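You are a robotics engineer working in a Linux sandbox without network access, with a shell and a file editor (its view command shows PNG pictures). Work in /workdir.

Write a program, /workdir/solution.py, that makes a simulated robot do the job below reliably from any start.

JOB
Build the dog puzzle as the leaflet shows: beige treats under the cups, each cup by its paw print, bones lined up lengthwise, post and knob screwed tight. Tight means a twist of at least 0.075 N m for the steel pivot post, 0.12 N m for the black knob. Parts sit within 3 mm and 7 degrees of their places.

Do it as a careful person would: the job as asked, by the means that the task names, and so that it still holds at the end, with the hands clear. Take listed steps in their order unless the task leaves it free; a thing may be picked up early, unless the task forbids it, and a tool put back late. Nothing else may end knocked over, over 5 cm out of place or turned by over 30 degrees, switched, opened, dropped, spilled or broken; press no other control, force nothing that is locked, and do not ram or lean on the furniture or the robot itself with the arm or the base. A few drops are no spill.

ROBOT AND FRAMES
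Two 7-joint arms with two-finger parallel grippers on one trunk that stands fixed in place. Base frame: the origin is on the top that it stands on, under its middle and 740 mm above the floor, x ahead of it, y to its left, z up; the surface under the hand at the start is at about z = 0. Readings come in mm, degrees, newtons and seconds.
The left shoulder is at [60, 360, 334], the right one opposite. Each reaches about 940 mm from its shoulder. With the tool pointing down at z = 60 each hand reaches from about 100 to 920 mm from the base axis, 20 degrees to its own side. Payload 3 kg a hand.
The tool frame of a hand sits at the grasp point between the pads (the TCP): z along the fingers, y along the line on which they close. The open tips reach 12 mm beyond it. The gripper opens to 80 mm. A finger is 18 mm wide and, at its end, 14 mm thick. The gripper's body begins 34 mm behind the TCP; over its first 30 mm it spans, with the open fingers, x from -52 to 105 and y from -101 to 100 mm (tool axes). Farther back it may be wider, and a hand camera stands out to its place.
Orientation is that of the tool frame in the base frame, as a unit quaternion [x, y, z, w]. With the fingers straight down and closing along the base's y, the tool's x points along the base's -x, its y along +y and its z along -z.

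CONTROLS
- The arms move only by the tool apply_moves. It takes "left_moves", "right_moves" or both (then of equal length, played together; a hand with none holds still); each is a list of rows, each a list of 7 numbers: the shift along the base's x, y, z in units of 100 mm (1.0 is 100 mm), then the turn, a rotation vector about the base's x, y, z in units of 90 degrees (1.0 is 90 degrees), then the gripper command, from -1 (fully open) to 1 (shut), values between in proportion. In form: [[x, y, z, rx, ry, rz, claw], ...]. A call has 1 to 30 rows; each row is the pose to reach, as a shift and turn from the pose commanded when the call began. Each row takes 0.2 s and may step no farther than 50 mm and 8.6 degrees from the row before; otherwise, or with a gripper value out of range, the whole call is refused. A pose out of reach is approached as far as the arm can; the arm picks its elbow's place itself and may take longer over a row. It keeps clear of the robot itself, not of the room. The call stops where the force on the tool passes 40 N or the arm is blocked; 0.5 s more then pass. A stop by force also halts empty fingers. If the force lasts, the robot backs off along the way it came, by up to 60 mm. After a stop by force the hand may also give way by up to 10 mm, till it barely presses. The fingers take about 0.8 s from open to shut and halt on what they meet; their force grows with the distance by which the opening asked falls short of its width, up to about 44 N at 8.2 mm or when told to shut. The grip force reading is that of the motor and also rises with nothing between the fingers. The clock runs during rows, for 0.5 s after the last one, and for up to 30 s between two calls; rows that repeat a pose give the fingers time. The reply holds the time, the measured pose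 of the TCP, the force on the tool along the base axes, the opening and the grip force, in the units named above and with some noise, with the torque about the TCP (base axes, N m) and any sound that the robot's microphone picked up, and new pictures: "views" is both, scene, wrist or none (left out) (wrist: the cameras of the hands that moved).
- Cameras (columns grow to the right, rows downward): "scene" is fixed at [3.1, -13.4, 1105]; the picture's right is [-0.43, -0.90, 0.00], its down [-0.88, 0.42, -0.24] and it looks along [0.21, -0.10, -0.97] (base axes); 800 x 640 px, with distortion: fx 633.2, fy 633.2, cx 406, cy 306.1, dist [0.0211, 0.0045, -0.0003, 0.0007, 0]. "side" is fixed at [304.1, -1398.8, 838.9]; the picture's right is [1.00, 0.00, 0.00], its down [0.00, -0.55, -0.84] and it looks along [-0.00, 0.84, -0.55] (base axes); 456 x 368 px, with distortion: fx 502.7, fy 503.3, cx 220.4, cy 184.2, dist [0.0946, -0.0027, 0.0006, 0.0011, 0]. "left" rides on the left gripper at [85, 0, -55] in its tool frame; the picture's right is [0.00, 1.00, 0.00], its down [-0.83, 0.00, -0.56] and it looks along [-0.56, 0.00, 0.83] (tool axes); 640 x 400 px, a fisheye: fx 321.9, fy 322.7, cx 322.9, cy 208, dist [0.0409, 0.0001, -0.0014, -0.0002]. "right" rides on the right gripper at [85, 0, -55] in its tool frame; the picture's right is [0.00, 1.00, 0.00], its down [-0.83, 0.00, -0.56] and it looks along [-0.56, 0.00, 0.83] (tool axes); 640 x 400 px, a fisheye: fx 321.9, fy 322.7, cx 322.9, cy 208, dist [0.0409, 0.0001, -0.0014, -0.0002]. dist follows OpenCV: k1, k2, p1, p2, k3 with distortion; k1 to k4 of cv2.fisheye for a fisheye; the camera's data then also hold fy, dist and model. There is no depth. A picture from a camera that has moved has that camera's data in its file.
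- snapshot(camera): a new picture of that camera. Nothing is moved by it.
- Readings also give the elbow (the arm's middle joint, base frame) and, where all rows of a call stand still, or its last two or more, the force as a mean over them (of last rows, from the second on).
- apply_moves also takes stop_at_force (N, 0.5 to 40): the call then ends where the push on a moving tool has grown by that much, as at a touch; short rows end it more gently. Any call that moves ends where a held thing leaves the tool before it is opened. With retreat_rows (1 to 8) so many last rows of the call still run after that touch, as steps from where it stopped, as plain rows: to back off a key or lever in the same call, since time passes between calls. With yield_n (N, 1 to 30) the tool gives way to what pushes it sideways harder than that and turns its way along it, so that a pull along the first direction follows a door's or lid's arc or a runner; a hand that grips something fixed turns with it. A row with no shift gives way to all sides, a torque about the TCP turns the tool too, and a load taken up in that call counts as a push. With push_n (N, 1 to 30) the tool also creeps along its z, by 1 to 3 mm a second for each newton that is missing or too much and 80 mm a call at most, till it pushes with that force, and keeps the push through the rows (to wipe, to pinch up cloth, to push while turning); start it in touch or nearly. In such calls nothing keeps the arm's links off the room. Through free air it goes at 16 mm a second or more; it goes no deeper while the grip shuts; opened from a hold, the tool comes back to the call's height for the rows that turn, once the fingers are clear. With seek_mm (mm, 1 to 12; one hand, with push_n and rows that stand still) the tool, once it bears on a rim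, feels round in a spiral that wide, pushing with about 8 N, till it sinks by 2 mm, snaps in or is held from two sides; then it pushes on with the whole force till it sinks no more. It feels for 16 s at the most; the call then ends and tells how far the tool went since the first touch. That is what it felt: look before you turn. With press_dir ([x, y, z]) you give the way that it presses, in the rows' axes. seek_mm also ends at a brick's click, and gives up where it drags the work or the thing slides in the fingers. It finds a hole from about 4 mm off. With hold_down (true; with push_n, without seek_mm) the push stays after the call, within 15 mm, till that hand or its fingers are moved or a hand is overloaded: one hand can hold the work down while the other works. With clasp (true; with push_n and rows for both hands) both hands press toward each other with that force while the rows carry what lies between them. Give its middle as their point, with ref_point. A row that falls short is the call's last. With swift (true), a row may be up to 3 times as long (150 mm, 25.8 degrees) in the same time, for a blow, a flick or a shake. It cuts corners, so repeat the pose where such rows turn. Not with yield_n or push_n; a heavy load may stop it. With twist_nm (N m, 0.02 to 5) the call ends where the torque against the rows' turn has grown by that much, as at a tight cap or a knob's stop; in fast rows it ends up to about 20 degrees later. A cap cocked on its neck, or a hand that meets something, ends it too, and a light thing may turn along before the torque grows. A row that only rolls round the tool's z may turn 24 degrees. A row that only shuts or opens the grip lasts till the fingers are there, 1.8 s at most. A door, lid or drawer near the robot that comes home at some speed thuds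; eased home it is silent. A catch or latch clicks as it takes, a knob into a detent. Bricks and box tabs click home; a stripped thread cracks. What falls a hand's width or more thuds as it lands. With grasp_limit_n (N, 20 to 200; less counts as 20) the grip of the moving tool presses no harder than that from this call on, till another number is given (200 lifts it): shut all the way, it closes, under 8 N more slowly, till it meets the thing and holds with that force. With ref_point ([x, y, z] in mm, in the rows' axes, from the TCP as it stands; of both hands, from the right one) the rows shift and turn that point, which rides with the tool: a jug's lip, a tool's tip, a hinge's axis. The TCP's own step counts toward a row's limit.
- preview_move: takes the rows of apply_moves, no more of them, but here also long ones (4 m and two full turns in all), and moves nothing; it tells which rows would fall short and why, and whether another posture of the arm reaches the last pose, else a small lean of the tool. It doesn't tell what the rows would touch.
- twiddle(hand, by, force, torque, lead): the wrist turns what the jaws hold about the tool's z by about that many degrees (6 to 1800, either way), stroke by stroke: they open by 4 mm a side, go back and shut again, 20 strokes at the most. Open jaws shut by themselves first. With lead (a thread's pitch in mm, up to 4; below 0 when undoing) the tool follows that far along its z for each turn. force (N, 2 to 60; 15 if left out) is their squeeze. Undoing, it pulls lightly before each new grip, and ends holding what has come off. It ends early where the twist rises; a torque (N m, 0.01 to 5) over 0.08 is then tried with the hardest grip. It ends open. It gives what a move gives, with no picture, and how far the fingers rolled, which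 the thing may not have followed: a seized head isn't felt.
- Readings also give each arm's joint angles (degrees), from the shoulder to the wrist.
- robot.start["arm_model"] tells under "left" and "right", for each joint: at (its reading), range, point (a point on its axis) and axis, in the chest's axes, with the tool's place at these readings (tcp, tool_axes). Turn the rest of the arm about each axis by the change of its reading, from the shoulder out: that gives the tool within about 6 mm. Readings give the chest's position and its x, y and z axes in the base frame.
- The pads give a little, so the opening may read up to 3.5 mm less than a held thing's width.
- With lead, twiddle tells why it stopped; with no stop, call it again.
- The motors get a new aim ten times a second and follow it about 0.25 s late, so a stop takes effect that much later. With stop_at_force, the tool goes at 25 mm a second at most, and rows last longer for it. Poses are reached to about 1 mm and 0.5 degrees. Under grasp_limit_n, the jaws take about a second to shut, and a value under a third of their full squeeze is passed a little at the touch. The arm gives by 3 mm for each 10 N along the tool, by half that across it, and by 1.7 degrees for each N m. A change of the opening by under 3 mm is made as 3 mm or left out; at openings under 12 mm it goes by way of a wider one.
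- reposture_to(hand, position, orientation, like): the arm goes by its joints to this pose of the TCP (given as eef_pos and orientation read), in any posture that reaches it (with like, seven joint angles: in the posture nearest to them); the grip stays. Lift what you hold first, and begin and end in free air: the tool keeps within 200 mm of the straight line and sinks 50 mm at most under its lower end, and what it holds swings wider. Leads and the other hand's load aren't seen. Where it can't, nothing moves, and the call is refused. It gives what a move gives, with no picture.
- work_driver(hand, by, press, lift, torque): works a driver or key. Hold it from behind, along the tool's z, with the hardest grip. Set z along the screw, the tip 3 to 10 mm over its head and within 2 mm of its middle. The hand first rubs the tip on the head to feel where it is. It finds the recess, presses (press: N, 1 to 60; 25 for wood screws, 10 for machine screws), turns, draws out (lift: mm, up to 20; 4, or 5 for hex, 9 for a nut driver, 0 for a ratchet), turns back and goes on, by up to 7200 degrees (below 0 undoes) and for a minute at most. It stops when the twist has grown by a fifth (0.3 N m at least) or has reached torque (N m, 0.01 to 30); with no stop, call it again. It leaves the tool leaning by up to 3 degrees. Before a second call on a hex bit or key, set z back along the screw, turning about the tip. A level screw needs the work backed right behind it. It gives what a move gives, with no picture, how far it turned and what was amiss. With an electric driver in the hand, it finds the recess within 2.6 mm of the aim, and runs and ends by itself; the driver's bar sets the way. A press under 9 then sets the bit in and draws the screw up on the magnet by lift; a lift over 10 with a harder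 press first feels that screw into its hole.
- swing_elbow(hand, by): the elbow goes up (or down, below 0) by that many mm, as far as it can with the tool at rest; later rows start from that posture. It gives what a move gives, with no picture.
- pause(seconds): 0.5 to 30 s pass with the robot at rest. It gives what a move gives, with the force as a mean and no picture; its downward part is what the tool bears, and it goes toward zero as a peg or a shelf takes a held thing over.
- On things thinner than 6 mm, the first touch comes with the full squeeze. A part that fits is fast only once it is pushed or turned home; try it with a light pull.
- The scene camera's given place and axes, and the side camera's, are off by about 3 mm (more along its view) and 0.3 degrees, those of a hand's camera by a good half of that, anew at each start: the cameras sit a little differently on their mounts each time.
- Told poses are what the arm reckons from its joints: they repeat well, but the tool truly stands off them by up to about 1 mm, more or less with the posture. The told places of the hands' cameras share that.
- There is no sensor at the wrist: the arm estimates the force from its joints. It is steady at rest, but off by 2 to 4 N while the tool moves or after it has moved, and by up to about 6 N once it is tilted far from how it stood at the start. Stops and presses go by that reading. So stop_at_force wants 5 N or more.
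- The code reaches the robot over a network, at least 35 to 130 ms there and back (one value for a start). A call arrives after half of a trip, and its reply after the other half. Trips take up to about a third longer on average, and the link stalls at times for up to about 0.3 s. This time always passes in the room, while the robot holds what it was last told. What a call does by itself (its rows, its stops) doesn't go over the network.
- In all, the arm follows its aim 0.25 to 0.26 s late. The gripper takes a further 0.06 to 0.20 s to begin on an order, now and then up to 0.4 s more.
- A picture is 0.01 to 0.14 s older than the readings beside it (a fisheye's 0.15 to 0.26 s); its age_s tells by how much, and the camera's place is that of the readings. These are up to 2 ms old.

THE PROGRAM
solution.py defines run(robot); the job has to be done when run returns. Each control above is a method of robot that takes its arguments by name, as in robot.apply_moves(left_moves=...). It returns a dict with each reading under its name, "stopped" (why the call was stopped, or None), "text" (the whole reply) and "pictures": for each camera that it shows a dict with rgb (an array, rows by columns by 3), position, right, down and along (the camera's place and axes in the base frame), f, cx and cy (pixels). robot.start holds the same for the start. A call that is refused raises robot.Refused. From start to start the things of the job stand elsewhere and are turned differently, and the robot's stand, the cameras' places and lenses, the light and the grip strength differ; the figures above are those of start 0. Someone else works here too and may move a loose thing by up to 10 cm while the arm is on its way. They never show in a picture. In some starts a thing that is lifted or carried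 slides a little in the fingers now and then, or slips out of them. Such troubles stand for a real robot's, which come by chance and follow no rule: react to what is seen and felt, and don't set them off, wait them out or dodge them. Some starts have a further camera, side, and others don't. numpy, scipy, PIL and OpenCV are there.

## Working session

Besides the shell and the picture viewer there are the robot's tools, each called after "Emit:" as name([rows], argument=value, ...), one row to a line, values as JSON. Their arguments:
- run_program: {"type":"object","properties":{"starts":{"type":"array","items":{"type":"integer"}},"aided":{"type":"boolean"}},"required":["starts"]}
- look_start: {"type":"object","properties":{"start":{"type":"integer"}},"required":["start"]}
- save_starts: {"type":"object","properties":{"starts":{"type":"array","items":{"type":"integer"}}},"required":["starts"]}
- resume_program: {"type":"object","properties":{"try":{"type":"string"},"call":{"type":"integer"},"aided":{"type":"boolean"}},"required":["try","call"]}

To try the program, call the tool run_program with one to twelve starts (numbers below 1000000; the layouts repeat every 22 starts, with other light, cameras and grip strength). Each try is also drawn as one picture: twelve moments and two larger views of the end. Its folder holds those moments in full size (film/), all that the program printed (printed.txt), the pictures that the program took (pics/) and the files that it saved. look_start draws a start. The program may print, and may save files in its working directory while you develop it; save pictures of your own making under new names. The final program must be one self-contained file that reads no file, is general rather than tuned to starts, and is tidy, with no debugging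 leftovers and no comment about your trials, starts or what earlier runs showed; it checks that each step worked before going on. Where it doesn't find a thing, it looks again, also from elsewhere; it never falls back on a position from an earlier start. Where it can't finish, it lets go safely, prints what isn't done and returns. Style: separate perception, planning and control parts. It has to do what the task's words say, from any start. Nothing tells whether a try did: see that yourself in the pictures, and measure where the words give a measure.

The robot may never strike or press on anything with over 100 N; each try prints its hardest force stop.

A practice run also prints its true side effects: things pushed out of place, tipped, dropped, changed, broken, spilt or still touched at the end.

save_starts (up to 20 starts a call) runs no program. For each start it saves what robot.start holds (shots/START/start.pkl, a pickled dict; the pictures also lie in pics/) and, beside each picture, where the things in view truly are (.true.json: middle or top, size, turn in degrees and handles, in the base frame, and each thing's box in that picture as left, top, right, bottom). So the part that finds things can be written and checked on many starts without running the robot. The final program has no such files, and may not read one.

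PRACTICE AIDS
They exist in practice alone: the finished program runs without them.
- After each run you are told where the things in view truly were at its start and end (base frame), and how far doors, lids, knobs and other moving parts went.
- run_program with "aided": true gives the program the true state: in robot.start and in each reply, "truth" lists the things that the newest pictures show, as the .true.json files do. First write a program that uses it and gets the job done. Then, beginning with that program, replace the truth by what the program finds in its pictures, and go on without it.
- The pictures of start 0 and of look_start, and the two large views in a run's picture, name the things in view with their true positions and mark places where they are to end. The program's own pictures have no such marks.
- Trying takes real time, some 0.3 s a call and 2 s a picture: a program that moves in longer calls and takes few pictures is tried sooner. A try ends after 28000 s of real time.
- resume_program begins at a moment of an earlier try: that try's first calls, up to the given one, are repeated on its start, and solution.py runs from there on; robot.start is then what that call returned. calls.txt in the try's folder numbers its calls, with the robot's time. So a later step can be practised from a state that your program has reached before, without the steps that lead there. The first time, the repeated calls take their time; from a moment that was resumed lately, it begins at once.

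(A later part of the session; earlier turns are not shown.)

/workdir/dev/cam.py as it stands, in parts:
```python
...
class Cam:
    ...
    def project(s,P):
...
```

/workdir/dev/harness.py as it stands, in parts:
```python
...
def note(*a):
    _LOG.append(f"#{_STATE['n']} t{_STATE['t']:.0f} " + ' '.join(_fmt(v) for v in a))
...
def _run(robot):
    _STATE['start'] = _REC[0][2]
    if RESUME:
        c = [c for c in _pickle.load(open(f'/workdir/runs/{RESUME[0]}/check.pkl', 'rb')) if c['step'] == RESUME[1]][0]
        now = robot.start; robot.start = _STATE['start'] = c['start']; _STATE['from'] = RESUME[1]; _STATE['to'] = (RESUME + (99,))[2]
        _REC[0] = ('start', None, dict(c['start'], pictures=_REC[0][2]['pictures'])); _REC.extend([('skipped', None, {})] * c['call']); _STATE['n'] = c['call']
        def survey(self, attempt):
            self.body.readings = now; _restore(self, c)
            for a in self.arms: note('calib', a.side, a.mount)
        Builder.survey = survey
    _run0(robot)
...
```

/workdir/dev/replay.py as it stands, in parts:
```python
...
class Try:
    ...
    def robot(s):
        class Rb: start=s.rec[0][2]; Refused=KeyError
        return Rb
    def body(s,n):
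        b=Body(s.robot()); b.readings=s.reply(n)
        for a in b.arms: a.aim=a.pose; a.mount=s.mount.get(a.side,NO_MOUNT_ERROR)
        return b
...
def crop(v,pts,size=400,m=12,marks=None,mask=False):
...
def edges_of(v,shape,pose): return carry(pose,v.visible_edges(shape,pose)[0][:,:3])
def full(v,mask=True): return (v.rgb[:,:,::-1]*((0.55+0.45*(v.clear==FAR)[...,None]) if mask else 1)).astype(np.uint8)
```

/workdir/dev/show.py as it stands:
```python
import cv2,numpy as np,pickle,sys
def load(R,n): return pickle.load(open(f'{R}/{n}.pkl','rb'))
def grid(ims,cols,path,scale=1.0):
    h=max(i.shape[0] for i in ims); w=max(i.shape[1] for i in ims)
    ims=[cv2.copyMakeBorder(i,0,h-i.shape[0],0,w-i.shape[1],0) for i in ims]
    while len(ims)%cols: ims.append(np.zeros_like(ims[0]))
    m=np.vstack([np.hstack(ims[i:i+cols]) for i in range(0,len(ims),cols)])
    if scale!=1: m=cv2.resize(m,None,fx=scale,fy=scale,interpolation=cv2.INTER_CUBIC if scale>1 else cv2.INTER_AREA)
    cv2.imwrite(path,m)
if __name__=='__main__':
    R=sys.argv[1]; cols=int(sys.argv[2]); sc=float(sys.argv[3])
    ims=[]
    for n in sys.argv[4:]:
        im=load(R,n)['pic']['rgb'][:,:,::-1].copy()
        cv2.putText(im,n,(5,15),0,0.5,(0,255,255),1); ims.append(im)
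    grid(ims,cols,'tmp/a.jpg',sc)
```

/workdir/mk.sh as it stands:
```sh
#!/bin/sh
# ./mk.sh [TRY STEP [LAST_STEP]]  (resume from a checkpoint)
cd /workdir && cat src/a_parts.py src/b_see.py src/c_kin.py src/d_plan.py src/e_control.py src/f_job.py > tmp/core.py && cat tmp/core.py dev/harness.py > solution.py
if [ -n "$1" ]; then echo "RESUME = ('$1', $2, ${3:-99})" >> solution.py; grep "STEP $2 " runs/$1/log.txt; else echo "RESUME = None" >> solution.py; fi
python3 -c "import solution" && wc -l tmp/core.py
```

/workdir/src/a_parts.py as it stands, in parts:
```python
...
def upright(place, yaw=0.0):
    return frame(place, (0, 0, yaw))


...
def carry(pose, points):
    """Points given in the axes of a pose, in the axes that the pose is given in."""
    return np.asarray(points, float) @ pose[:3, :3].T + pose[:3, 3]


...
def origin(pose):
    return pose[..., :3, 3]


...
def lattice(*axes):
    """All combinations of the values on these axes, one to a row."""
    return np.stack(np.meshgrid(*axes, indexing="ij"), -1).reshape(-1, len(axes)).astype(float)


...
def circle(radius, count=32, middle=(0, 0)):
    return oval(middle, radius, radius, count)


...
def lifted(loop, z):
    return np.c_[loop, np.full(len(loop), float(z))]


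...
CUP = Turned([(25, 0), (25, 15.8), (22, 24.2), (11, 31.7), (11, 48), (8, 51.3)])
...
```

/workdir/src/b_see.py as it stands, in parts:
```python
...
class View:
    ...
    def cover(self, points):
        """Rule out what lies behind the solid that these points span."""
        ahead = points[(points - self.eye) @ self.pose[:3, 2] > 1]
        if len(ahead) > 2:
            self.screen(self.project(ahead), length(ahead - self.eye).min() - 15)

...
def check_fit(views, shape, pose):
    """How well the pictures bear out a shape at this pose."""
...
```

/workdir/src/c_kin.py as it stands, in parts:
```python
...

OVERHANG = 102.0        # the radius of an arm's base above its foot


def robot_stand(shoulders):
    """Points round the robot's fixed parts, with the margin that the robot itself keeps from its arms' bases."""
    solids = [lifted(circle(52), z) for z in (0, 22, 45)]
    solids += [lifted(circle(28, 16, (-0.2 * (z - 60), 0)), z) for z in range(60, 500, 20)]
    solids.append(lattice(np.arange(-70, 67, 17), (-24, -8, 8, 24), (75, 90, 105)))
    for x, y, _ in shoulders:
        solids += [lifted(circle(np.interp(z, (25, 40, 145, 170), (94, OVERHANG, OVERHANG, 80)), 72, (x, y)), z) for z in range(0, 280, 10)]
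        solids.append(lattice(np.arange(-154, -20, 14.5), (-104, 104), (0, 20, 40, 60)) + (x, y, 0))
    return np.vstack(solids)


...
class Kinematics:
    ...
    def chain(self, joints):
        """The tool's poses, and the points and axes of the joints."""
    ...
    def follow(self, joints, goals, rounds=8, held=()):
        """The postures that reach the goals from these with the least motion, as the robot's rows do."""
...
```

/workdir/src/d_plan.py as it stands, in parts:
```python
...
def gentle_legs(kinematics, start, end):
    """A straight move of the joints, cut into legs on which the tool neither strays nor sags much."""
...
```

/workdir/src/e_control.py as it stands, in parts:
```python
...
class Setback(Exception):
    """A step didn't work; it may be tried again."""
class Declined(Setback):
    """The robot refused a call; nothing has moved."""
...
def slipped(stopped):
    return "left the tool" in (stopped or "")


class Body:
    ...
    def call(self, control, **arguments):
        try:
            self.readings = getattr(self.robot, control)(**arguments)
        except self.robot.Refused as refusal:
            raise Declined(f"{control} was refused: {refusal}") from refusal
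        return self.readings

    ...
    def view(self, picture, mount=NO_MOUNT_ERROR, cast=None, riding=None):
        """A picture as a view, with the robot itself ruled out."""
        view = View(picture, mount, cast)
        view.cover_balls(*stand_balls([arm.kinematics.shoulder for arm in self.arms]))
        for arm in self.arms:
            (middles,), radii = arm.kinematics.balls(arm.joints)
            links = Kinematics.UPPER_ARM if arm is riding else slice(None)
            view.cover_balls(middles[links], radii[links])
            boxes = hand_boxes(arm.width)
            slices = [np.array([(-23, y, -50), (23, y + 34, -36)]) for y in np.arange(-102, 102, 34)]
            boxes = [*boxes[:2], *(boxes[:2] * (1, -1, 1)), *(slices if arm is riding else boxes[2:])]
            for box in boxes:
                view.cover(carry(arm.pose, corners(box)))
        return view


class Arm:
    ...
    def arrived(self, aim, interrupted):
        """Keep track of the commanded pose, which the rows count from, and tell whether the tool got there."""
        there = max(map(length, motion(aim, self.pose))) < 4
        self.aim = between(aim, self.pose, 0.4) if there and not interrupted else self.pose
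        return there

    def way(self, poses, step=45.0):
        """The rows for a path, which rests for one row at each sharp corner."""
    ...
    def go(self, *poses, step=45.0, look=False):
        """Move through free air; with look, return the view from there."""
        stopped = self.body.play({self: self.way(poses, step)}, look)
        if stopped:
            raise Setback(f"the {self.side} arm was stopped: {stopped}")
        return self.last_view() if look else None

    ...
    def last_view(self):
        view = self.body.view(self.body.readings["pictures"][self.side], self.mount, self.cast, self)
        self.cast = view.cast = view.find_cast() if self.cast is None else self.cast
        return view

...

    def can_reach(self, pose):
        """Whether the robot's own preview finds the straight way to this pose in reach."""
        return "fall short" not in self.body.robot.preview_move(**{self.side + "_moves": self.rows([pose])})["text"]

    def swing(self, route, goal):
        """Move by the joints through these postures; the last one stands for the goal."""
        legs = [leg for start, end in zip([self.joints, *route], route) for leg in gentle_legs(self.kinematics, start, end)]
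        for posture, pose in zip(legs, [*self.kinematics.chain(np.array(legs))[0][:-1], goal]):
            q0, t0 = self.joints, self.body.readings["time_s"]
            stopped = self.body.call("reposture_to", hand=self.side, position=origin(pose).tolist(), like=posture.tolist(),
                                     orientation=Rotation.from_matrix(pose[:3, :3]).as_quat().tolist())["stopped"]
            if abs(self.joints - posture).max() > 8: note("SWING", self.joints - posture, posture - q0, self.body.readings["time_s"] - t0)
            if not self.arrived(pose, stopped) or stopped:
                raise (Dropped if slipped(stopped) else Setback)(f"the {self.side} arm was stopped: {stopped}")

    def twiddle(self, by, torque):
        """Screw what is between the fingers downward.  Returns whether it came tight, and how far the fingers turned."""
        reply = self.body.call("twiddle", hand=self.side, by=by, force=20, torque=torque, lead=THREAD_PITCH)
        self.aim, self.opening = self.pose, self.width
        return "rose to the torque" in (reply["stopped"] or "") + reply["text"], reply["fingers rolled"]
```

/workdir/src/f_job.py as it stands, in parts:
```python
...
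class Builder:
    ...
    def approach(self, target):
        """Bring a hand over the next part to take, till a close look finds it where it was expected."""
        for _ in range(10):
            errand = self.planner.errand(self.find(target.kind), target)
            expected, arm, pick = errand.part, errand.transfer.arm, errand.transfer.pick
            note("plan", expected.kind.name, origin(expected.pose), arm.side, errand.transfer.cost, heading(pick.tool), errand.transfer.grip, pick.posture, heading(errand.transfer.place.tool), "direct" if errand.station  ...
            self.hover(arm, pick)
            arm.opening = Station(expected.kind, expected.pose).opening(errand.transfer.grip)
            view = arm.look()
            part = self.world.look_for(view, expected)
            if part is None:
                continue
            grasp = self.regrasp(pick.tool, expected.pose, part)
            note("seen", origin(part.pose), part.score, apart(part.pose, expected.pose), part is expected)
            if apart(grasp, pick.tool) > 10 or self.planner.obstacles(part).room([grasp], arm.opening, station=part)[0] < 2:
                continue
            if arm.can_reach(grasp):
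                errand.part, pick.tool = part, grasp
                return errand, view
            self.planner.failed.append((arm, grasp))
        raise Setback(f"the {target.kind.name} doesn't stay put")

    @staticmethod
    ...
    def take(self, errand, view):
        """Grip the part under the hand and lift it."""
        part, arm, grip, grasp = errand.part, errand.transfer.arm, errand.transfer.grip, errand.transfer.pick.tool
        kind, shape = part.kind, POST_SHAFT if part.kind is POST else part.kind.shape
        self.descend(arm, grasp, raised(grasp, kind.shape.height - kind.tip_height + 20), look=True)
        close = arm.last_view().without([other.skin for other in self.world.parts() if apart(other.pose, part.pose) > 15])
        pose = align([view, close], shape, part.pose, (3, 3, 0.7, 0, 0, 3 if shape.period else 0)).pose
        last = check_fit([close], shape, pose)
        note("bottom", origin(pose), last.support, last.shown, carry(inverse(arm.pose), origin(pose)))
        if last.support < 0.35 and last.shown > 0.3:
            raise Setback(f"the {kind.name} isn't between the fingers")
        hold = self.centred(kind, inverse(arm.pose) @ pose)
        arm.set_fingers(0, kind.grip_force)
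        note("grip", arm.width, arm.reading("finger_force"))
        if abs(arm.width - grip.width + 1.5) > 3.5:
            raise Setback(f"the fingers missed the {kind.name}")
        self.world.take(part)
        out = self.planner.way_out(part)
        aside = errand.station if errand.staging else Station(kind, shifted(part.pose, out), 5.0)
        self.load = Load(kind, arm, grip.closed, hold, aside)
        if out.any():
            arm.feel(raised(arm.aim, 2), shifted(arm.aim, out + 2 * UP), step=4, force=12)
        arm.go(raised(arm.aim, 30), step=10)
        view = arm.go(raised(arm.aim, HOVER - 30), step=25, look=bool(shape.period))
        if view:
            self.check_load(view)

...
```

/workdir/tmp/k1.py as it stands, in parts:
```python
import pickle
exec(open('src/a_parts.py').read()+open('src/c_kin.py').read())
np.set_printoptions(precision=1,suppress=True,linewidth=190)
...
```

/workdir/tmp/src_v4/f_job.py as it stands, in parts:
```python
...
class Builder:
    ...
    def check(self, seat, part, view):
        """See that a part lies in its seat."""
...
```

```bash
cd /workdir && cat dev/acc.py | head -60; python3 dev/acc.py 031; cat dev/replay.py
```

```text
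"""True offsets of fitted parts at the end of aided tries."""
import sys,glob; sys.path.insert(0,'dev')
from replay import *
for R in sys.argv[1:]:
  for d in sorted(glob.glob(f'/workdir/runs/{R}*')):
    rec=pickle.load(open(d+'/rec.pkl','rb')); last={}
    fr=[r['truth'] for _,_,r in rec if isinstance(r,dict) and r.get('truth')]
    if not fr: continue
    out={}
    for tr in fr:
        g=lambda n:[t for t in tr if n in t['name']]
        P=lambda t:upright(t['centre'],t['yaw'])
        for t in tr:
            c=np.array(t['centre']); n=t['name']
            if c[2]<18 or not g('board'): continue
            B=P(g('board')[0]); l=carry(inverse(B),c)[:2]
            if 'beige' in n and c[2]<35 or 'cup' in n and 40<c[2]<60:
                k=length(WELLS-l).argmin()
                if length(WELLS[k]-l)<12: out[n[:3] if 'beige' in n else 'cup',k]=(length(WELLS[k]-l),c[2],t.get('tilt',0))
            elif 'brown' in n and 50<c[2]<85:
                bn='orange' if c[2]<67 else 'teal'
                if g(bn) and length(carry(inverse(B),g(bn)[0]['centre'])[:2])<8:
                    l2=carry(inverse(P(g(bn)[0])),c)[:2]; k=length(POCKETS-l2).argmin()
                    if length(POCKETS[k]-l2)<10: out['bro',bn[0]+str(int(l[0]>0))]=(length(POCKETS[k]-l2),c[2],t.get('tilt',0))
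            elif 'bone' in n and length(l)<8 and c[2]<100: out['bon',n[0]]=(length(l),c[2],wrapped(t['yaw']-yaw_of(B),180))
    print(os.path.basename(d),' | '.join(k0+' '+' '.join(f'{v[0]:.1f}'+(f'/{v[2]:.0f}' if abs(v[2])>1.5 else '') for k,v in sorted(out.items(),key=str) if k[0]==k0) for k0 in('bei','cup','bro','bon')))
031_start124 bei 0.5 1.1 1.1 0.9 | cup 1.8 1.8 1.8 1.8 | bro 0.6 2.0 1.3 0.7 | bon 1.4 1.0 1.4
031_start131 bei 1.0 2.8 0.5 0.9 | cup 1.0 0.5 1.6 0.5 | bro  | bon 
031_start133 bei 1.5 1.5 0.5 1.5 | cup 1.5 1.0 0.3 | bro 1.4 2.2 0.9 1.5 | bon 0.0 1.0 1.0
031_start136 bei 0.5 0.5 2.3 2.3 | cup 0.5 0.6 1.3 2.3 | bro 1.0 0.2 1.0 1.1 | bon 1.0 1.0 0.0
031_start138 bei 0.6 0.9 0.9 0.5 | cup 0.5 1.0 0.5 0.5 | bro 0.8 1.5 1.5 1.2 | bon 1.0 0.0 1.0
031_start139 bei 1.1 0.3 1.2 0.4 | cup 1.6 1.2 1.4 1.2 | bro 1.3 0.7 0.7 1.4 | bon 1.0 0.0 0.0
031_start141 bei 1.1 2.7 2.0 1.5 | cup 0.5 0.7 2.0 1.5 | bro 0.7 1.4 1.4 1.5 | bon 0.0 1.0 1.0
031_start143 bei 1.2 0.3 0.8 0.3 | cup 0.3 0.8 0.3 | bro  | bon 
031_start146 bei 0.7 0.6 1.1 0.8 | cup 0.8 0.6 1.6 1.8 | bro 1.0 1.3 0.7 1.0 | bon 0.0 1.0 0.0
031_start150 bei 0.6 0.3 1.0 0.7 | cup 0.6 0.3 1.0 1.5 | bro 1.4 1.1 0.6 0.4 | bon 1.0 1.4 1.0
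031_start152 bei 2.4 2.3 0.9 0.8 | cup 0.9 1.8 1.6 0.8 | bro 0.8 0.2 0.2 2.0 | bon 1.4 0.0 1.0
031_start153 bei 2.0 2.4 1.0 1.3 | cup 0.6 0.5 1.0 1.9 | bro 0.3 1.5 0.9 1.2 | bon 1.4 0.0 0.0
"""Offline access to a try: rec(R)[n] = (name, kwargs, reply) of call n; view(R,n,side) builds a View."""
import sys,glob,pickle,os,re; sys.path.insert(0,'/workdir/dev'); sys.path.insert(0,'/workdir')
import numpy as np, cv2
src=open('/workdir/tmp/core.py').read()
def note(*a): print(*[np.round(v,2) if isinstance(v,(np.ndarray,float)) else v for v in a])
exec(src)
from show import grid
np.set_printoptions(precision=2,suppress=True,linewidth=190)
class Try:
    def __init__(s,R):
        s.R=glob.glob(f'/workdir/runs/{R}*')[0]; s.rec=pickle.load(open(s.R+'/rec.pkl','rb')); s.log=open(s.R+'/log.txt').read().split('\n')
        s.files={}; cnt={}
        fs={c:sorted(glob.glob(f'{s.R}/pics/*_{c}.png'),key=lambda f:int(os.path.basename(f).split('_')[0])) for c in('left','right','scene','side')}
        for n,(name,kw,rep) in enumerate(s.rec):
            if isinstance(rep,dict):
                for c in rep.get('pictures',{}):
                    k=cnt.get(c,0); cnt[c]=k+1
                    if k<len(fs[c]): s.files[n,c]=fs[c][k]
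        s.mount={}; s.cast={}
        for l in s.log:
            m=re.search(r'calib (\w+) \[([^\]]*)\]',l)
            if m: s.mount[m[1]]=np.array(m[2].split(),float)
    def reply(s,n):
        rep=dict(s.rec[n][2]); rep['pictures']={c:dict(p,rgb=cv2.imread(s.files[n,c])[:,:,::-1].copy()) for c,p in rep.get('pictures',{}).items()}
        return rep
    def robot(s):
        class Rb: start=s.rec[0][2]; Refused=KeyError
        return Rb
    def body(s,n):
        b=Body(s.robot()); b.readings=s.reply(n)
        for a in b.arms: a.aim=a.pose; a.mount=s.mount.get(a.side,NO_MOUNT_ERROR)
        return b
    def arm(s,n,side=None):
        b=s.body(n); side=side or [c for c in b.readings['pictures'] if c in('left','right')][0]
        a=b.arms[side=='right']
        if side not in s.cast:
            k=min(k for k,c in s.files if c==side and k>0); a0=s.body(k).arms[side=='right']; s.cast[side]=a0.last_view().cast
        a.cast=s.cast[side]; return a
    def view(s,n,side=None):
        a=s.arm(n,side); v=a.last_view(); v.rgb=a.body.readings['pictures'][a.side]['rgb']; return v
    def truth(s,n,name=''):
        return [t for t in s.rec[n][2].get('truth',[]) if name in t['name']]
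    def calls(s,pat): return [int(l.split()[0][1:]) for l in s.log if re.search(pat,l) and l.startswith('#')]
def crop(v,pts,size=400,m=12,marks=None,mask=False):
    uv=v.project(pts); uv=np.clip(uv,0,(639,399))
    lo=np.maximum(uv.min(0).astype(int)-m,0); hi=uv.max(0).astype(int)+m
    S=size/max(hi-lo); rgb=v.rgb.astype(np.float32)
    if mask: rgb=rgb*(0.6+0.4*(v.clear==FAR)[...,None])
    im=cv2.resize(rgb[lo[1]:hi[1],lo[0]:hi[0],::-1],None,fx=S,fy=S,interpolation=cv2.INTER_CUBIC)
    im=np.clip(im*min(3,235/np.percentile(im,99.5)),0,255).astype(np.uint8)
    for k,mk in enumerate(marks or []):
        for p in (v.project(mk)-lo+.5)*S-.5: cv2.circle(im,(int(round(p[0])),int(round(p[1]))),1,[(255,0,255),(0,255,0),(255,255,0)][k],-1)
    return im
def edges_of(v,shape,pose): return carry(pose,v.visible_edges(shape,pose)[0][:,:3])
def full(v,mask=True): return (v.rgb[:,:,::-1]*((0.55+0.45*(v.clear==FAR)[...,None]) if mask else 1)).astype(np.uint8)
```

```bash
cd /workdir && grep -n -A28 "STEP 5 " runs/031_start133/log.txt | cut -c1-230; ./mk.sh 031_start133 5 5
```

```text
54:#100 t222 STEP 5 blue cup
55-#100 t222 plan blue cup [82.8 42.2 0.0] right 8.93 60.00 Grip(width=22, pitch=-31, offset=0.0, side=0.0, skew=0.0) [83.0 12.6 -0.7 135.0 12.9 62.1 13.1] 84.64 direct
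56-#102 t226 seen [82.8 42.2 0.0] 0.31 0.00 True
57-#104 t230 bottom [81.4 42.4 0.4] 0.15 0.69 [-24.0 1.4 41.2]
58-#104 t230 PRINT the blue cup isn't between the fingers
59-#107 t235 plan blue cup [80.6 42.4 0.0] right 8.99 60.00 Grip(width=22, pitch=-31, offset=0.0, side=0.0, skew=0.0) [83.2 12.6 -0.7 135.0 13.1 62.1 13.3] 84.64 direct
60-#109 t240 seen [80.6 42.4 0.0] 0.21 0.00 True
61-#111 t245 bottom [80.3 42.4 -0.0] 0.06 0.66 [-24.8 0.1 41.4]
62-#111 t245 PRINT the blue cup isn't between the fingers
63-#114 t249 plan blue cup [80.4 42.1 0.0] right 9.16 60.00 Grip(width=22, pitch=-31, offset=0.0, side=0.0, skew=0.0) [83.3 12.5 -0.7 135.1 13.1 62.1 13.3] 84.64 direct
64-#116 t254 seen [80.4 42.1 0.0] 0.20 0.00 True
65-#118 t258 bottom [80.5 42.5 0.5] 0.06 0.64 [-25.2 0.4 40.4]
66-#118 t258 PRINT the blue cup isn't between the fingers
67-#121 t263 plan blue cup [80.6 42.3 0.0] right 8.99 60.00 Grip(width=22, pitch=-31, offset=0.0, side=0.0, skew=0.0) [83.2 12.6 -0.7 135.0 13.1 62.1 13.3] 84.64 direct
68-#123 t267 seen [80.2 42.4 0.0] 0.26 0.38 False
69-#125 t272 bottom [80.1 42.4 0.2] 0.07 0.65 [-24.4 0.0 40.5]
70-#125 t272 PRINT the blue cup isn't between the fingers
71-#128 t276 plan blue cup [80.8 42.5 0.0] right 8.81 60.00 Grip(width=22, pitch=-31, offset=0.0, side=0.0, skew=0.0) [83.2 12.6 -0.7 135.0 13.1 62.1 13.3] 84.64 direct
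72-#130 t281 seen [80.4 42.0 0.0] 0.27 0.71 False
73-#132 t286 bottom [80.4 41.9 0.0] 0.06 0.65 [-24.6 -0.0 41.2]
74-#132 t286 PRINT the blue cup isn't between the fingers
75-#135 t290 plan blue cup [80.4 42.0 0.0] right 9.24 60.00 Grip(width=22, pitch=-31, offset=0.0, side=0.0, skew=0.0) [83.2 12.5 -0.7 135.1 13.1 62.1 13.3] 84.64 direct
76-#137 t295 seen [80.4 42.4 0.0] 0.27 0.46 False
77-#139 t300 bottom [80.4 42.3 0.3] 0.08 0.66 [-24.5 -0.1 41.1]
78-#139 t300 PRINT the blue cup isn't between the fingers
79-#142 t304 FAILED too many setbacks
80-#142 t304 STEP 6 yellow cup
81-#142 t304 plan yellow cup [477.8 -77.2 0.0] left 9.31 -90.00 Grip(width=22, pitch=16, offset=0.0, side=0.0, skew=0.0) [51.5 24.4 -5.3 122.2 32.1 25.0 -71.4] -170.36 direct
82-#147 t319 seen [479.2 -76.4 0.0] 0.72 1.64 False
#100 t222 STEP 5 blue cup
1998 tmp/core.py
```

Emit:
resume_program(try="031_start133", call=100, aided=true)

```text
start 133: the program ran to its end; ended at 305 s after 45 calls; force stops 0; side effects: none; picture: runs/032_start133/film.png
truly, at the start (base frame, mm): puzzle board middle [279.0, -220.0, 15.0], turned -95.0 degrees; beige dog treat middle [160.0, 55.0, 8.0], turned 12.0 degrees; red hiding cup middle [317.0, 238.0, 26.0], turned -97.0 degrees; beige dog treat middle [166.0, 4.0, 8.0], turned 159.0 degrees; blue hiding cup middle [125.0, 117.0, 26.0], turned -77.0 degrees; beige dog treat middle [264.0, -12.0, 8.0], turned -146.0 degrees; yellow hiding cup middle [479.0, -77.0, 26.0], turned -14.0 degrees; beige dog treat middle [255.0, 98.0, 8.0], turned -68.0 degrees; green hiding cup middle [626.0, 59.0, 26.0], turned 128.0 degrees; orange treat bone middle [150.0, -521.0, 11.0], turned 31.0 degrees; brown dog treat middle [358.0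, 42.0, 8.0], turned -84.0 degrees; brown dog treat middle [377.0, 143.0, 8.0], turned 88.0 degrees; teal treat bone middle [338.0, -493.0, 11.0], turned -98.0 degrees; brown dog treat middle [470.0, 5.0, 8.0], turned -148.0 degrees; brown dog treat middle [500.0, 74.0, 8.0], turned 145.0 degrees; white cover bone middle [448.0, -507.0, 8.0], turned -68.0 degrees
truly, at the end (base frame, mm): puzzle board middle [279.0, -220.0, 15.0], turned -95.0 degrees; beige dog treat middle [226.0, -338.0, 22.0], turned 36.0 degrees; red hiding cup middle [248.0, -94.0, 49.0], turned -177.0 degrees; beige dog treat middle [332.0, -102.0, 22.0], turned 154.0 degrees; blue hiding cup middle [81.0, 43.0, 26.0], turned -77.0 degrees; beige dog treat middle [248.0, -94.0, 22.0], turned -152.0 degrees; yellow hiding cup middle [479.0, -77.0, 26.0], turned -14.0 degrees; beige dog treat middle [309.0, -346.0, 22.0], turned 3.0 degrees; green hiding cup middle [626.0, 59.0, 26.0], turned 128.0 degrees; orange treat bone middle [150.0, -521.0, 11.0], turned 31.0 degrees; brown dog treat middle [358.0, 42.0, 8.0], turned -84.0 degrees; brown dog treat middle [377.0, 143.0, 8.0], turned 88.0 degrees; teal treat bone middle [338.0, -493.0, 11.0], turned -98.0 degrees; brown dog treat middle [470.0, 5.0, 8.0], turned -148.0 degrees; brown dog treat middle [500.0, 74.0, 8.0], turned 145.0 degrees; white cover bone middle [448.0, -507.0, 8.0], turned -68.0 degrees
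the blue cup isn't between the fingers
the blue cup isn't between the fingers
the blue cup isn't between the fingers
the blue cup isn't between the fingers
the blue cup isn't between the fingers
the blue cup isn't between the fingers
```

```bash
cd /workdir && ls runs/032_start133/pics | head -30; cat > tmp/v.py <<'E'
import sys; sys.path.insert(0,'dev')
from replay import *
T=Try('032_start133')
print(T.files.keys())
ims=[]
for n in (102,104,111):
    side='right'
    a=T.body(n).arms[1]; a.cast=pickle.load(open(T.R+'/check.pkl','rb'))[0]['arms'][1]['cast']
    v=a.last_view(); v.rgb=a.body.readings['pictures'][side]['rgb']
    pose=upright((81,43,0))
    ims.append(full(v)); ims.append(crop(v,carry(pose,CUP.skin),400,30,[edges_of(v,CUP,pose)]))
    print(n,v.grain,check_fit([v],CUP,pose).support)
cv2.imwrite('tmp/a.png',grid(ims,2)) if False else None
H=400
rows=[np.hstack([ims[k],cv2.resize(ims[k+1],(400,400))]) for k in (0,2,4)]
cv2.imwrite('tmp/a.png',np.vstack(rows))
E
python3 tmp/v.py
```

```text
126_right.json
126_right.png
128_right.json
128_right.png
130_right.json
130_right.png
134_right.json
134_right.png
136_right.json
136_right.png
138_right.json
138_right.png
142_right.json
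142_right.png
144_right.json
144_right.png
146_right.json
146_right.png
150_right.json
150_right.png
152_right.json
152_right.png
154_right.json
154_right.png
158_right.json
158_right.png
160_right.json
160_right.png
162_right.json
162_right.png
dict_keys([(0, 'right'), (102, 'right'), (104, 'right'), (107, 'right'), (109, 'right'), (111, 'right'), (114, 'right'), (116, 'right'), (118, 'right'), (121, 'right'), (123, 'right'), (125, 'right'), (128, 'right'), (130, 'right'), (132, 'right'), (135, 'right'), (137, 'right'), (139, 'right'), (142, 'right')])
102 0.03412333289826343 0.34517766497461927
104 0.03686142601337396 0.1888111888111888
111 0.039992637504907 0.08461538461538462
```

View /workdir/tmp/a.png

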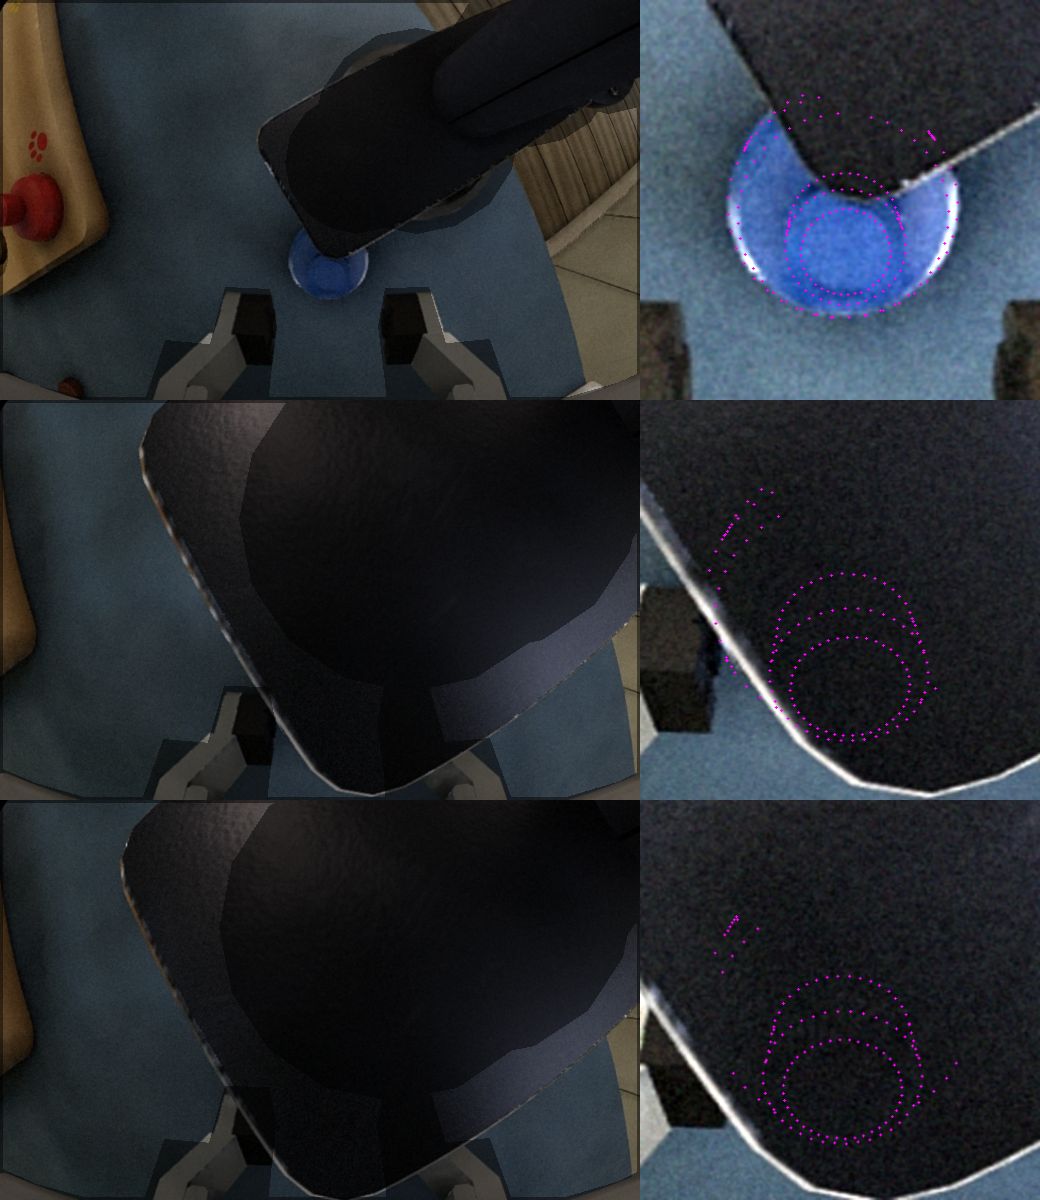

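```bash
cd /workdir && cat > tmp/v.py <<'E'
import sys; sys.path.insert(0,'dev')
from replay import *
T=Try('032_start133')
ims=[]
box=lattice((-70,67),(-24,24),(75,105))
for n in (102,104,107):
    side='right'
    a=T.body(n).arms[1]; a.cast=pickle.load(open(T.R+'/check.pkl','rb'))[0]['arms'][1]['cast']
    v=a.last_view(); v.rgb=a.body.readings['pictures'][side]['rgb']
    im=np.clip(full(v,False)*1.8,0,255).astype(np.uint8)
    for z,c in((75,(0,255,0)),(105,(255,0,255))):
        loop=np.vstack([np.linspace(p,q,30) for p,q in zip([(-70,-24),(67,-24),(67,24),(-70,24)],[(67,-24),(67,24),(-70,24),(-70,-24)])])
        for p in v.project(lifted(loop,z)): cv2.circle(im,tuple(np.rint(p).astype(int).tolist()),1,c,-1)
    ims.append(im); print(v.eye)
cv2.imwrite('tmp/a.png',np.vstack(ims))
E
python3 tmp/v.py
```

```text
[ 60.79   2.93 212.71]
[ 61.59   2.24 137.31]
[ 61.19   1.84 257.41]
```

View /workdir/tmp/a.png

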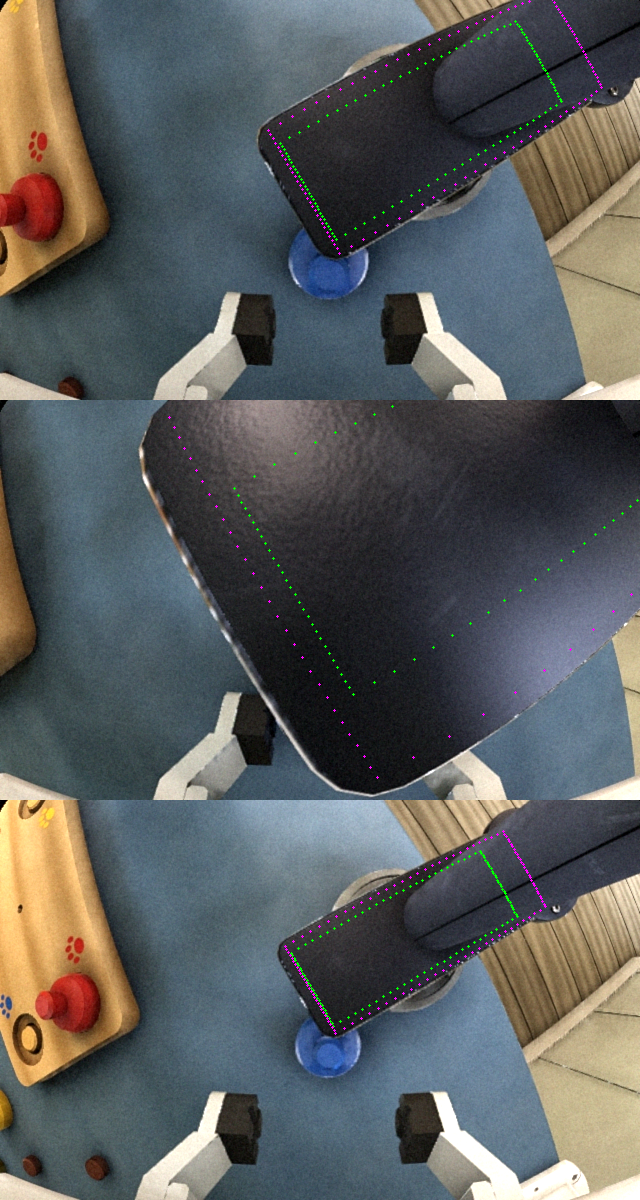

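```bash
cd /workdir && cp -r src tmp/src_v7 && python3 - <<'E'
import re
p='src/c_kin.py'; s=open(p).read()
s=s.replace('''OVERHANG = 102.0        # the radius of an arm's base above its foot
''','''OVERHANG = 102.0        # the radius of an arm's base above its foot
POLE_BRACKET = lattice(np.linspace(-70, 71, 9), np.linspace(-26, 26, 4), (75, 90, 105))
''')
s=s.replace('''    solids.append(lattice(np.arange(-70, 67, 17), (-24, -8, 8, 24), (75, 90, 105)))
''','''    solids.append(POLE_BRACKET)
''')
open(p,'w').write(s)
p='src/e_control.py'; s=open(p).read()
s=s.replace('''        for arm in self.arms:
            (middles,), radii''','''        view.cover(POLE_BRACKET)
        for arm in self.arms:
            (middles,), radii''')
open(p,'w').write(s)
p='src/f_job.py'; s=open(p).read()
s=s.replace('''            raise Setback(f"the {kind.name} isn't between the fingers")
''','''            self.planner.failed.append((arm, grasp))
            raise Setback(f"the {kind.name} isn't between the fingers")
''')
open(p,'w').write(s)
E
grep -n -A200 "STEP 10 " runs/031_start131/log.txt | cut -c1-260 | head -70
```

```text
119:#199 t468 STEP 10 orange bone
120-#199 t468 plan orange bone [130.5 -528.6 0.0] right 32.33 4.63 Grip(width=55.0, pitch=-31, offset=57.0, side=0.0, skew=0.0) [-148.4 54.3 92.8 169.0 -72.5 85.8 11.3] 180.00 [295.0 39.1 0.0]
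121-#203 t486 REFUSED reposture_to it found no way there; nothing moved
122-#205 t488 REFUSED reposture_to it found no way there; nothing moved
123-#208 t492 REFUSED reposture_to it found no way there; nothing moved
124-#211 t495 REFUSED reposture_to it found no way there; nothing moved
125-#211 t495 PRINT the right arm has no clear way
126-#214 t498 plan orange bone [131.2 -529.0 0.0] right 41.43 -17.33 Grip(width=34, pitch=-38, offset=0.0, side=0.0, skew=-22) [-158.8 47.6 91.6 168.2 -64.0 84.9 17.2] -0.00 [295.0 39.1 0.0]
127-#215 t498 REFUSED reposture_to it found no way there; nothing moved
128-#218 t510 REFUSED reposture_to it found no way there; nothing moved
129-#221 t512 REFUSED reposture_to it found no way there; nothing moved
130-#224 t515 REFUSED reposture_to it found no way there; nothing moved
131-#224 t515 PRINT the right arm has no clear way
132-#227 t518 plan orange bone [131.2 -529.0 0.0] right 55.30 162.67 Grip(width=34, pitch=0, offset=0.0, side=0.0, skew=-22) [31.1 -11.4 -82.9 167.8 139.6 -17.7 4.7] 180.00 [295.0 39.1 0.0]
133-#230 t530 REFUSED reposture_to it found no way there; nothing moved
134-#233 t533 REFUSED reposture_to it found no way there; nothing moved
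135-#236 t538 REFUSED reposture_to it found no way there; nothing moved
136-#239 t544 REFUSED reposture_to it found no way there; nothing moved
137-#239 t544 PRINT the right arm has no clear way
138-#242 t548 plan orange bone [131.2 -529.0 0.0] right 55.30 -17.33 Grip(width=34, pitch=0, offset=0.0, side=0.0, skew=-22) [30.3 -12.3 -81.8 168.3 137.3 -18.0 -172.7] 180.00 [295.0 39.1 0.0]
139-#243 t548 REFUSED reposture_to it found no way there; nothing moved
140-#245 t556 REFUSED reposture_to it found no way there; nothing moved
141-#247 t562 SWING [-0.7 -2.1 2.4 1.6 -7.3 -1.1 8.4] [17.6 26.3 -51.7 -2.7 -19.2 14.1 -197.7] 5.20
142-#248 t562 REFUSED reposture_to it found no way there; nothing moved
143-#251 t568 REFUSED reposture_to it found no way there; nothing moved
144-#251 t568 PRINT the right arm has no clear way
145-#254 t572 PRINT no arm can take the orange bone where it lies
146-#257 t594 PRINT no arm can take the orange bone where it lies
147-#260 t618 PRINT Not done: orange bone, brown treat, brown treat, teal bone, brown treat, brown treat, white bone, collar, knob
148-#264 t627 END real 770.36 cpu 131.76
```

```bash
cd /workdir && grep -n -A200 "STEP 10 " runs/031_start143/log.txt | grep -v REFUSED | cut -c1-260 | head -40; cat dev/refus.py; cat dev/t_plan.py
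```

```text
135:#233 t542 STEP 10 orange bone
136-#233 t542 plan orange bone [189.6 -471.7 0.0] right 40.84 11.00 Grip(width=34, pitch=-38, offset=0.0, side=0.0, skew=-22) [-133.8 48.3 92.9 170.5 -65.1 85.5 17.1] -0.00 [495.0 116.1 0.0]
141-#245 t566 PRINT the right arm has no clear way
142-#248 t570 plan orange bone [188.3 -472.4 0.0] right 44.03 -147.08 Grip(width=55.0, pitch=0, offset=-57.0, side=0.0, skew=0.0) [-126.6 -15.3 85.2 167.8 -130.6 -20.3 -122.0] 180.00 [495.0 116.1 0.0]
147-#259 t588 PRINT the right arm has no clear way
148-#262 t592 plan orange bone [188.3 -472.4 0.0] right 45.11 32.92 Grip(width=55.0, pitch=0, offset=57.0, side=0.0, skew=0.0) [76.8 -15.2 -85.2 167.8 130.8 -20.3 -173.8] 180.00 [495.0 116.1 0.0]
150-#267 t607 SWING [-0.4 -2.5 1.9 1.7 -7.3 -1.5 8.5] [101.5 7.1 -83.5 5.3 135.5 -6.7 -30.5] 3.90
154-#274 t613 PRINT the right arm has no clear way
155-#277 t617 PRINT no arm can take the orange bone where it lies
156-#280 t637 PRINT no arm can take the orange bone where it lies
157-#283 t657 PRINT no arm can take the orange bone where it lies
158-#286 t676 PRINT Not done: orange bone, brown treat, brown treat, teal bone, brown treat, brown treat, white bone, collar, knob
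159-#289 t684 END real 808.87 cpu 141.14
import sys; sys.path.insert(0,'dev')
from replay import *
def all_repostures(pats):
    out=[]
    for R in pats:
      for d in sorted(glob.glob(f'runs/{R}*')):
        if not os.path.exists(d+'/rec.pkl'): continue
        rec=pickle.load(open(d+'/rec.pkl','rb')); last=rec[0][2]
        K={s:Kinematics(rec[0][2],s) for s in('left','right')}
        for n,(name,kw,r) in enumerate(rec):
            if name=='reposture_to':
                s=kw['hand']; out.append(dict(run=os.path.basename(d),n=n,side=s,K=K[s],q0=np.array(last[s+'_joint angles']),q1=np.array(kw['like']),p0=np.array(last[s+'_eef_pos']),p1=np.array(kw['position']),ok=isinstance(r,dict),w=last[s+'_gripper_width'],f=last[s+'_finger_force'],msg=r if isinstance(r,str) else ''))
            if isinstance(r,dict) and 'time_s' in r: last=r
    return out
if __name__=='__main__':
    A=all_repostures(sys.argv[1:]); print(len(A),sum(not a['ok'] for a in A),set(a['msg'] for a in A))
    for a in A:
        if a['run'][4:] in('start131','start143') and a['run'][:3]=='031' and a['n']>195 and (max(a['q1'][3],a['q0'][3])>150 and a['side']=='right'):
            r=lambda p:length(p[:2]-a['K'].shoulder[:2])
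            print(a['run'][9:],a['n'],'ok ' if a['ok'] else 'REF',a['q0'].round().astype(int),a['q1'].round().astype(int),f"r {r(a['p0']):.0f}->{r(a['p1']):.0f} z {a['p0'][2]:.0f}->{a['p1'][2]:.0f}")
"""Offline planning over the 22 layouts, from the true places (the untold parts are found in the scene picture or guessed)."""
import sys; sys.path.insert(0,'dev')
from replay import *
import json,time
KN={k.name.split()[0]:k for k in (BEIGE,BROWN,*CUPS,ORANGE,TEAL,WHITE)}
def layout(s):
    T={}
    for f in glob.glob(f'shots/{s}/pics/*.true.json'):
        for t in json.load(open(f))['things']: T[(t['name'],tuple(t['centre']))]=t
    parts=[]
    for (n,c),t in T.items():
        if 'board' in n: b=upright((c[0],c[1],0),t['yaw'])
        else: parts.append(Part(KN[n.split()[0]],upright((c[0],c[1],0),t['yaw'])))
    return b,parts
def make(s):
    st=pickle.load(open(f'shots/{s}/start.pkl','rb'))
    class Rb: start=st; Refused=KeyError
    B=Builder(Rb); b,parts=layout(s); by=b[1,3]
    foot=np.array([(533,y) for y in np.arange(by-535,by-95,10)]); leaf=np.vstack([lifted(foot+(z*.53,0),z) for z in np.arange(0,275,15)])
    B.world=W=World(b,max(448,by+660),leaf)
    v=B.body.view(st['pictures']['scene']); W.observe(v)
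    extra=[p for k in (BLOCK,SPACER,COLLAR,KNOB) for p in W.best(k) if not any(overlap(p,q) for q in parts)]
    W.loose=parts+extra
    r=dict(st)
    for a in B.arms:
        a.aim=PARKED[a.side]; r[a.side+'_joint angles']=a.parked_posture
    B.body.readings=r; B.planner=Planner(W,B.arms)
    return B
if __name__=='__main__':
  for s in map(int,sys.argv[1:]):
    B=make(s); W=B.world; b=W.board; out=[]; t0=time.time()
    seats=leaflet_steps((CUPS[0],CUPS[3],CUPS[1],CUPS[2]))
    for seat in seats:
        k=seat.kind; nm=k.name[:3]
        if not W.best(k): out.append(nm+':unseen')
        for it in range(3):
            if not W.best(k): break
            tg=Station(k,seat.pose(seat.release,W.built(seat.base).pose),4.0)
            try: e=B.planner.errand(W.best(k),tg)
            except Setback as e: out.append(f'{nm}:FAIL{origin(W.best(k)[0].pose)[:2].round()}'); break
            staged=e.station is not tg; tr=e.transfer
            fl=lambda st:('F' if abs(st.posture[4])>110 else '')+('s' if abs(st.posture[2])>25 else '')
            if tr.cost>20 or staged: out.append(f"{nm}:{tr.arm.side[0]}{tr.grip.pitch}{'o%d'%tr.grip.offset if tr.grip.offset else ''}{'W' if tr.grip.side else ''}{'K' if tr.grip.skew else ''}{fl(tr.pick)}/{fl(tr.place)}c{tr.cost:.0f}"+(f'->{origin(e.station.pose)[:2].round()}' if staged else '')+(f'RAKE {e.part.kind.name} h{heading(tr.place.tool):.0f} t{tilt_of(e.path[0]):.0f} {origin(e.path[-1])[:2].round()}' if e.quarry else ''))
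            if e.quarry: e.quarry.pose=upright((origin(e.path[-1])-8*unit(origin(e.path[-1])-origin(e.path[-2])))*(1,1,0)); continue
            W.forget(e.part); W.post_in_block&=k is not POST
            if not staged: break
            W.loose.append(Part(k,e.station.pose))
        W.fitted.append(Part(k,seat.pose(seat.rest,W.built(seat.base).pose)))
    print(s,origin(b.pose)[:2],f'{time.time()-t0:.0f}s',*out,flush=True)
```

```bash
cd /workdir && python3 - <<'E'
p='src/e_control.py'; s=open(p).read()
old=s[s.index('    def swing(self, route, goal):'):s.index('    def twiddle(')]
new='''    def swing(self, route, goal):
        """Move by the joints through these postures; the last one stands for the goal."""
        legs = [leg for start, end in zip([self.joints, *route], route) for leg in gentle_legs(self.kinematics, start, end)]
        for posture, pose in zip(legs, [*self.kinematics.chain(np.array(legs))[0][:-1], goal]):
            try:
                stopped = self.body.call("reposture_to", hand=self.side, position=origin(pose).tolist(), like=posture.tolist(),
                                         orientation=Rotation.from_matrix(pose[:3, :3]).as_quat().tolist())["stopped"]
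            except Declined:
                self.steer(posture, pose)
                continue
            if not self.arrived(pose, stopped) or stopped:
                raise (Dropped if slipped(stopped) else Setback)(f"the {self.side} arm was stopped: {stopped}")

    def steer(self, posture, goal):
        """Lead the tool by rows along the track of a move of the joints, if the elbow will then go the same way."""
        track = [*self.kinematics.chain(np.linspace(self.joints, posture, 7)[1:-1])[0], goal]
        joints = self.joints[None]
        for tool in track:
            joints = self.kinematics.follow(joints, tool[None])
        note("steer", posture - self.joints, joints[0] - posture)
        if abs(joints - posture).max() > 12 or not self.can_reach(*track):
            raise Declined(f"the {self.side} arm can't take that posture")
        self.go(*track, step=25)
        note("steered", self.joints - posture)

'''
s=s.replace(old,new)
old=s[s.index('    def can_reach(self, pose):'):s.index('    def swing(')]
new='''    def can_reach(self, *poses):
        """Whether the robot's own preview finds the way through these poses in reach."""
        return "fall short" not in self.body.robot.preview_move(**{self.side + "_moves": self.rows(poses)})["text"]

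'''
s=s.replace(old,new)
open(p,'w').write(s)
E
./mk.sh 031_start131 10 10
```

```text
#199 t468 STEP 10 orange bone
2015 tmp/core.py
```

Emit:
resume_program(try="031_start131", call=199, aided=true)

```text
start 131: the program ran to its end; ended at 674 s after 114 calls; force stops 0; side effects: none; picture: runs/033_start131/film.png
truly, at the start (base frame, mm): puzzle board middle [303.0, -211.0, 15.0], turned -100.0 degrees; beige dog treat middle [121.0, -50.0, 8.0], turned -70.0 degrees; red hiding cup middle [362.0, 225.0, 26.0], turned 112.0 degrees; beige dog treat middle [243.0, 51.0, 8.0], turned -114.0 degrees; blue hiding cup middle [278.0, 200.0, 26.0], turned 109.0 degrees; beige dog treat middle [370.0, -6.0, 8.0], turned -98.0 degrees; yellow hiding cup middle [568.0, -120.0, 26.0], turned -97.0 degrees; beige dog treat middle [222.0, 98.0, 8.0], turned -82.0 degrees; green hiding cup middle [554.0, 146.0, 26.0], turned -76.0 degrees; orange treat bone middle [132.0, -530.0, 11.0], turned 5.0 degrees; brown dog treat middle [439.0, 15.0, 8.0], turned -114.0 degrees; brown dog treat middle [315.0, 120.0, 8.0], turned 168.0 degrees; teal treat bone middle [276.0, -510.0, 11.0], turned -108.0 degrees; brown dog treat middle [567.0, 30.0, 8.0], turned -27.0 degrees; brown dog treat middle [424.0, 104.0, 8.0], turned 52.0 degrees; white cover bone middle [447.0, -526.0, 8.0], turned -1.0 degrees
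truly, at the end (base frame, mm): puzzle board middle [314.0, -223.0, 15.0], turned -99.0 degrees; red hiding cup middle [293.0, -96.0, 49.0], turned 87.0 degrees; beige dog treat middle [374.0, -109.0, 22.0], turned -156.0 degrees; blue hiding cup middle [376.0, -110.0, 49.0], turned 144.0 degrees; beige dog treat middle [293.0, -96.0, 22.0], turned -107.0 degrees; yellow hiding cup middle [254.0, -337.0, 49.0], turned -170.0 degrees; green hiding cup middle [336.0, -351.0, 49.0], turned -69.0 degrees; orange treat bone middle [295.0, 30.0, 11.0], turned 178.0 degrees; brown dog treat middle [439.0, 15.0, 8.0], turned -114.0 degrees; brown dog treat middle [315.0, 120.0, 8.0], turned 168.0 degrees; teal treat bone middle [276.0, -510.0, 11.0], turned -108.0 degrees; brown dog treat middle [567.0, 30.0, 8.0], turned -27.0 degrees; brown dog treat middle [424.0, 104.0, 8.0], turned 52.0 degrees; white cover bone middle [447.0, -526.0, 8.0], turned -1.0 degrees; grey spacer middle [315.0, -223.0, 38.0], turned 83.0 degrees; brass collar middle [514.0, -233.0, 8.0], turned 111.0 degrees
the part slipped out of the fingers
the board isn't where it was
the board isn't where it was
the board isn't where it was
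the board isn't where it was
the board isn't where it was
Not done: orange bone, brown treat, brown treat, teal bone, brown treat, brown treat, white bone, collar, knob
```

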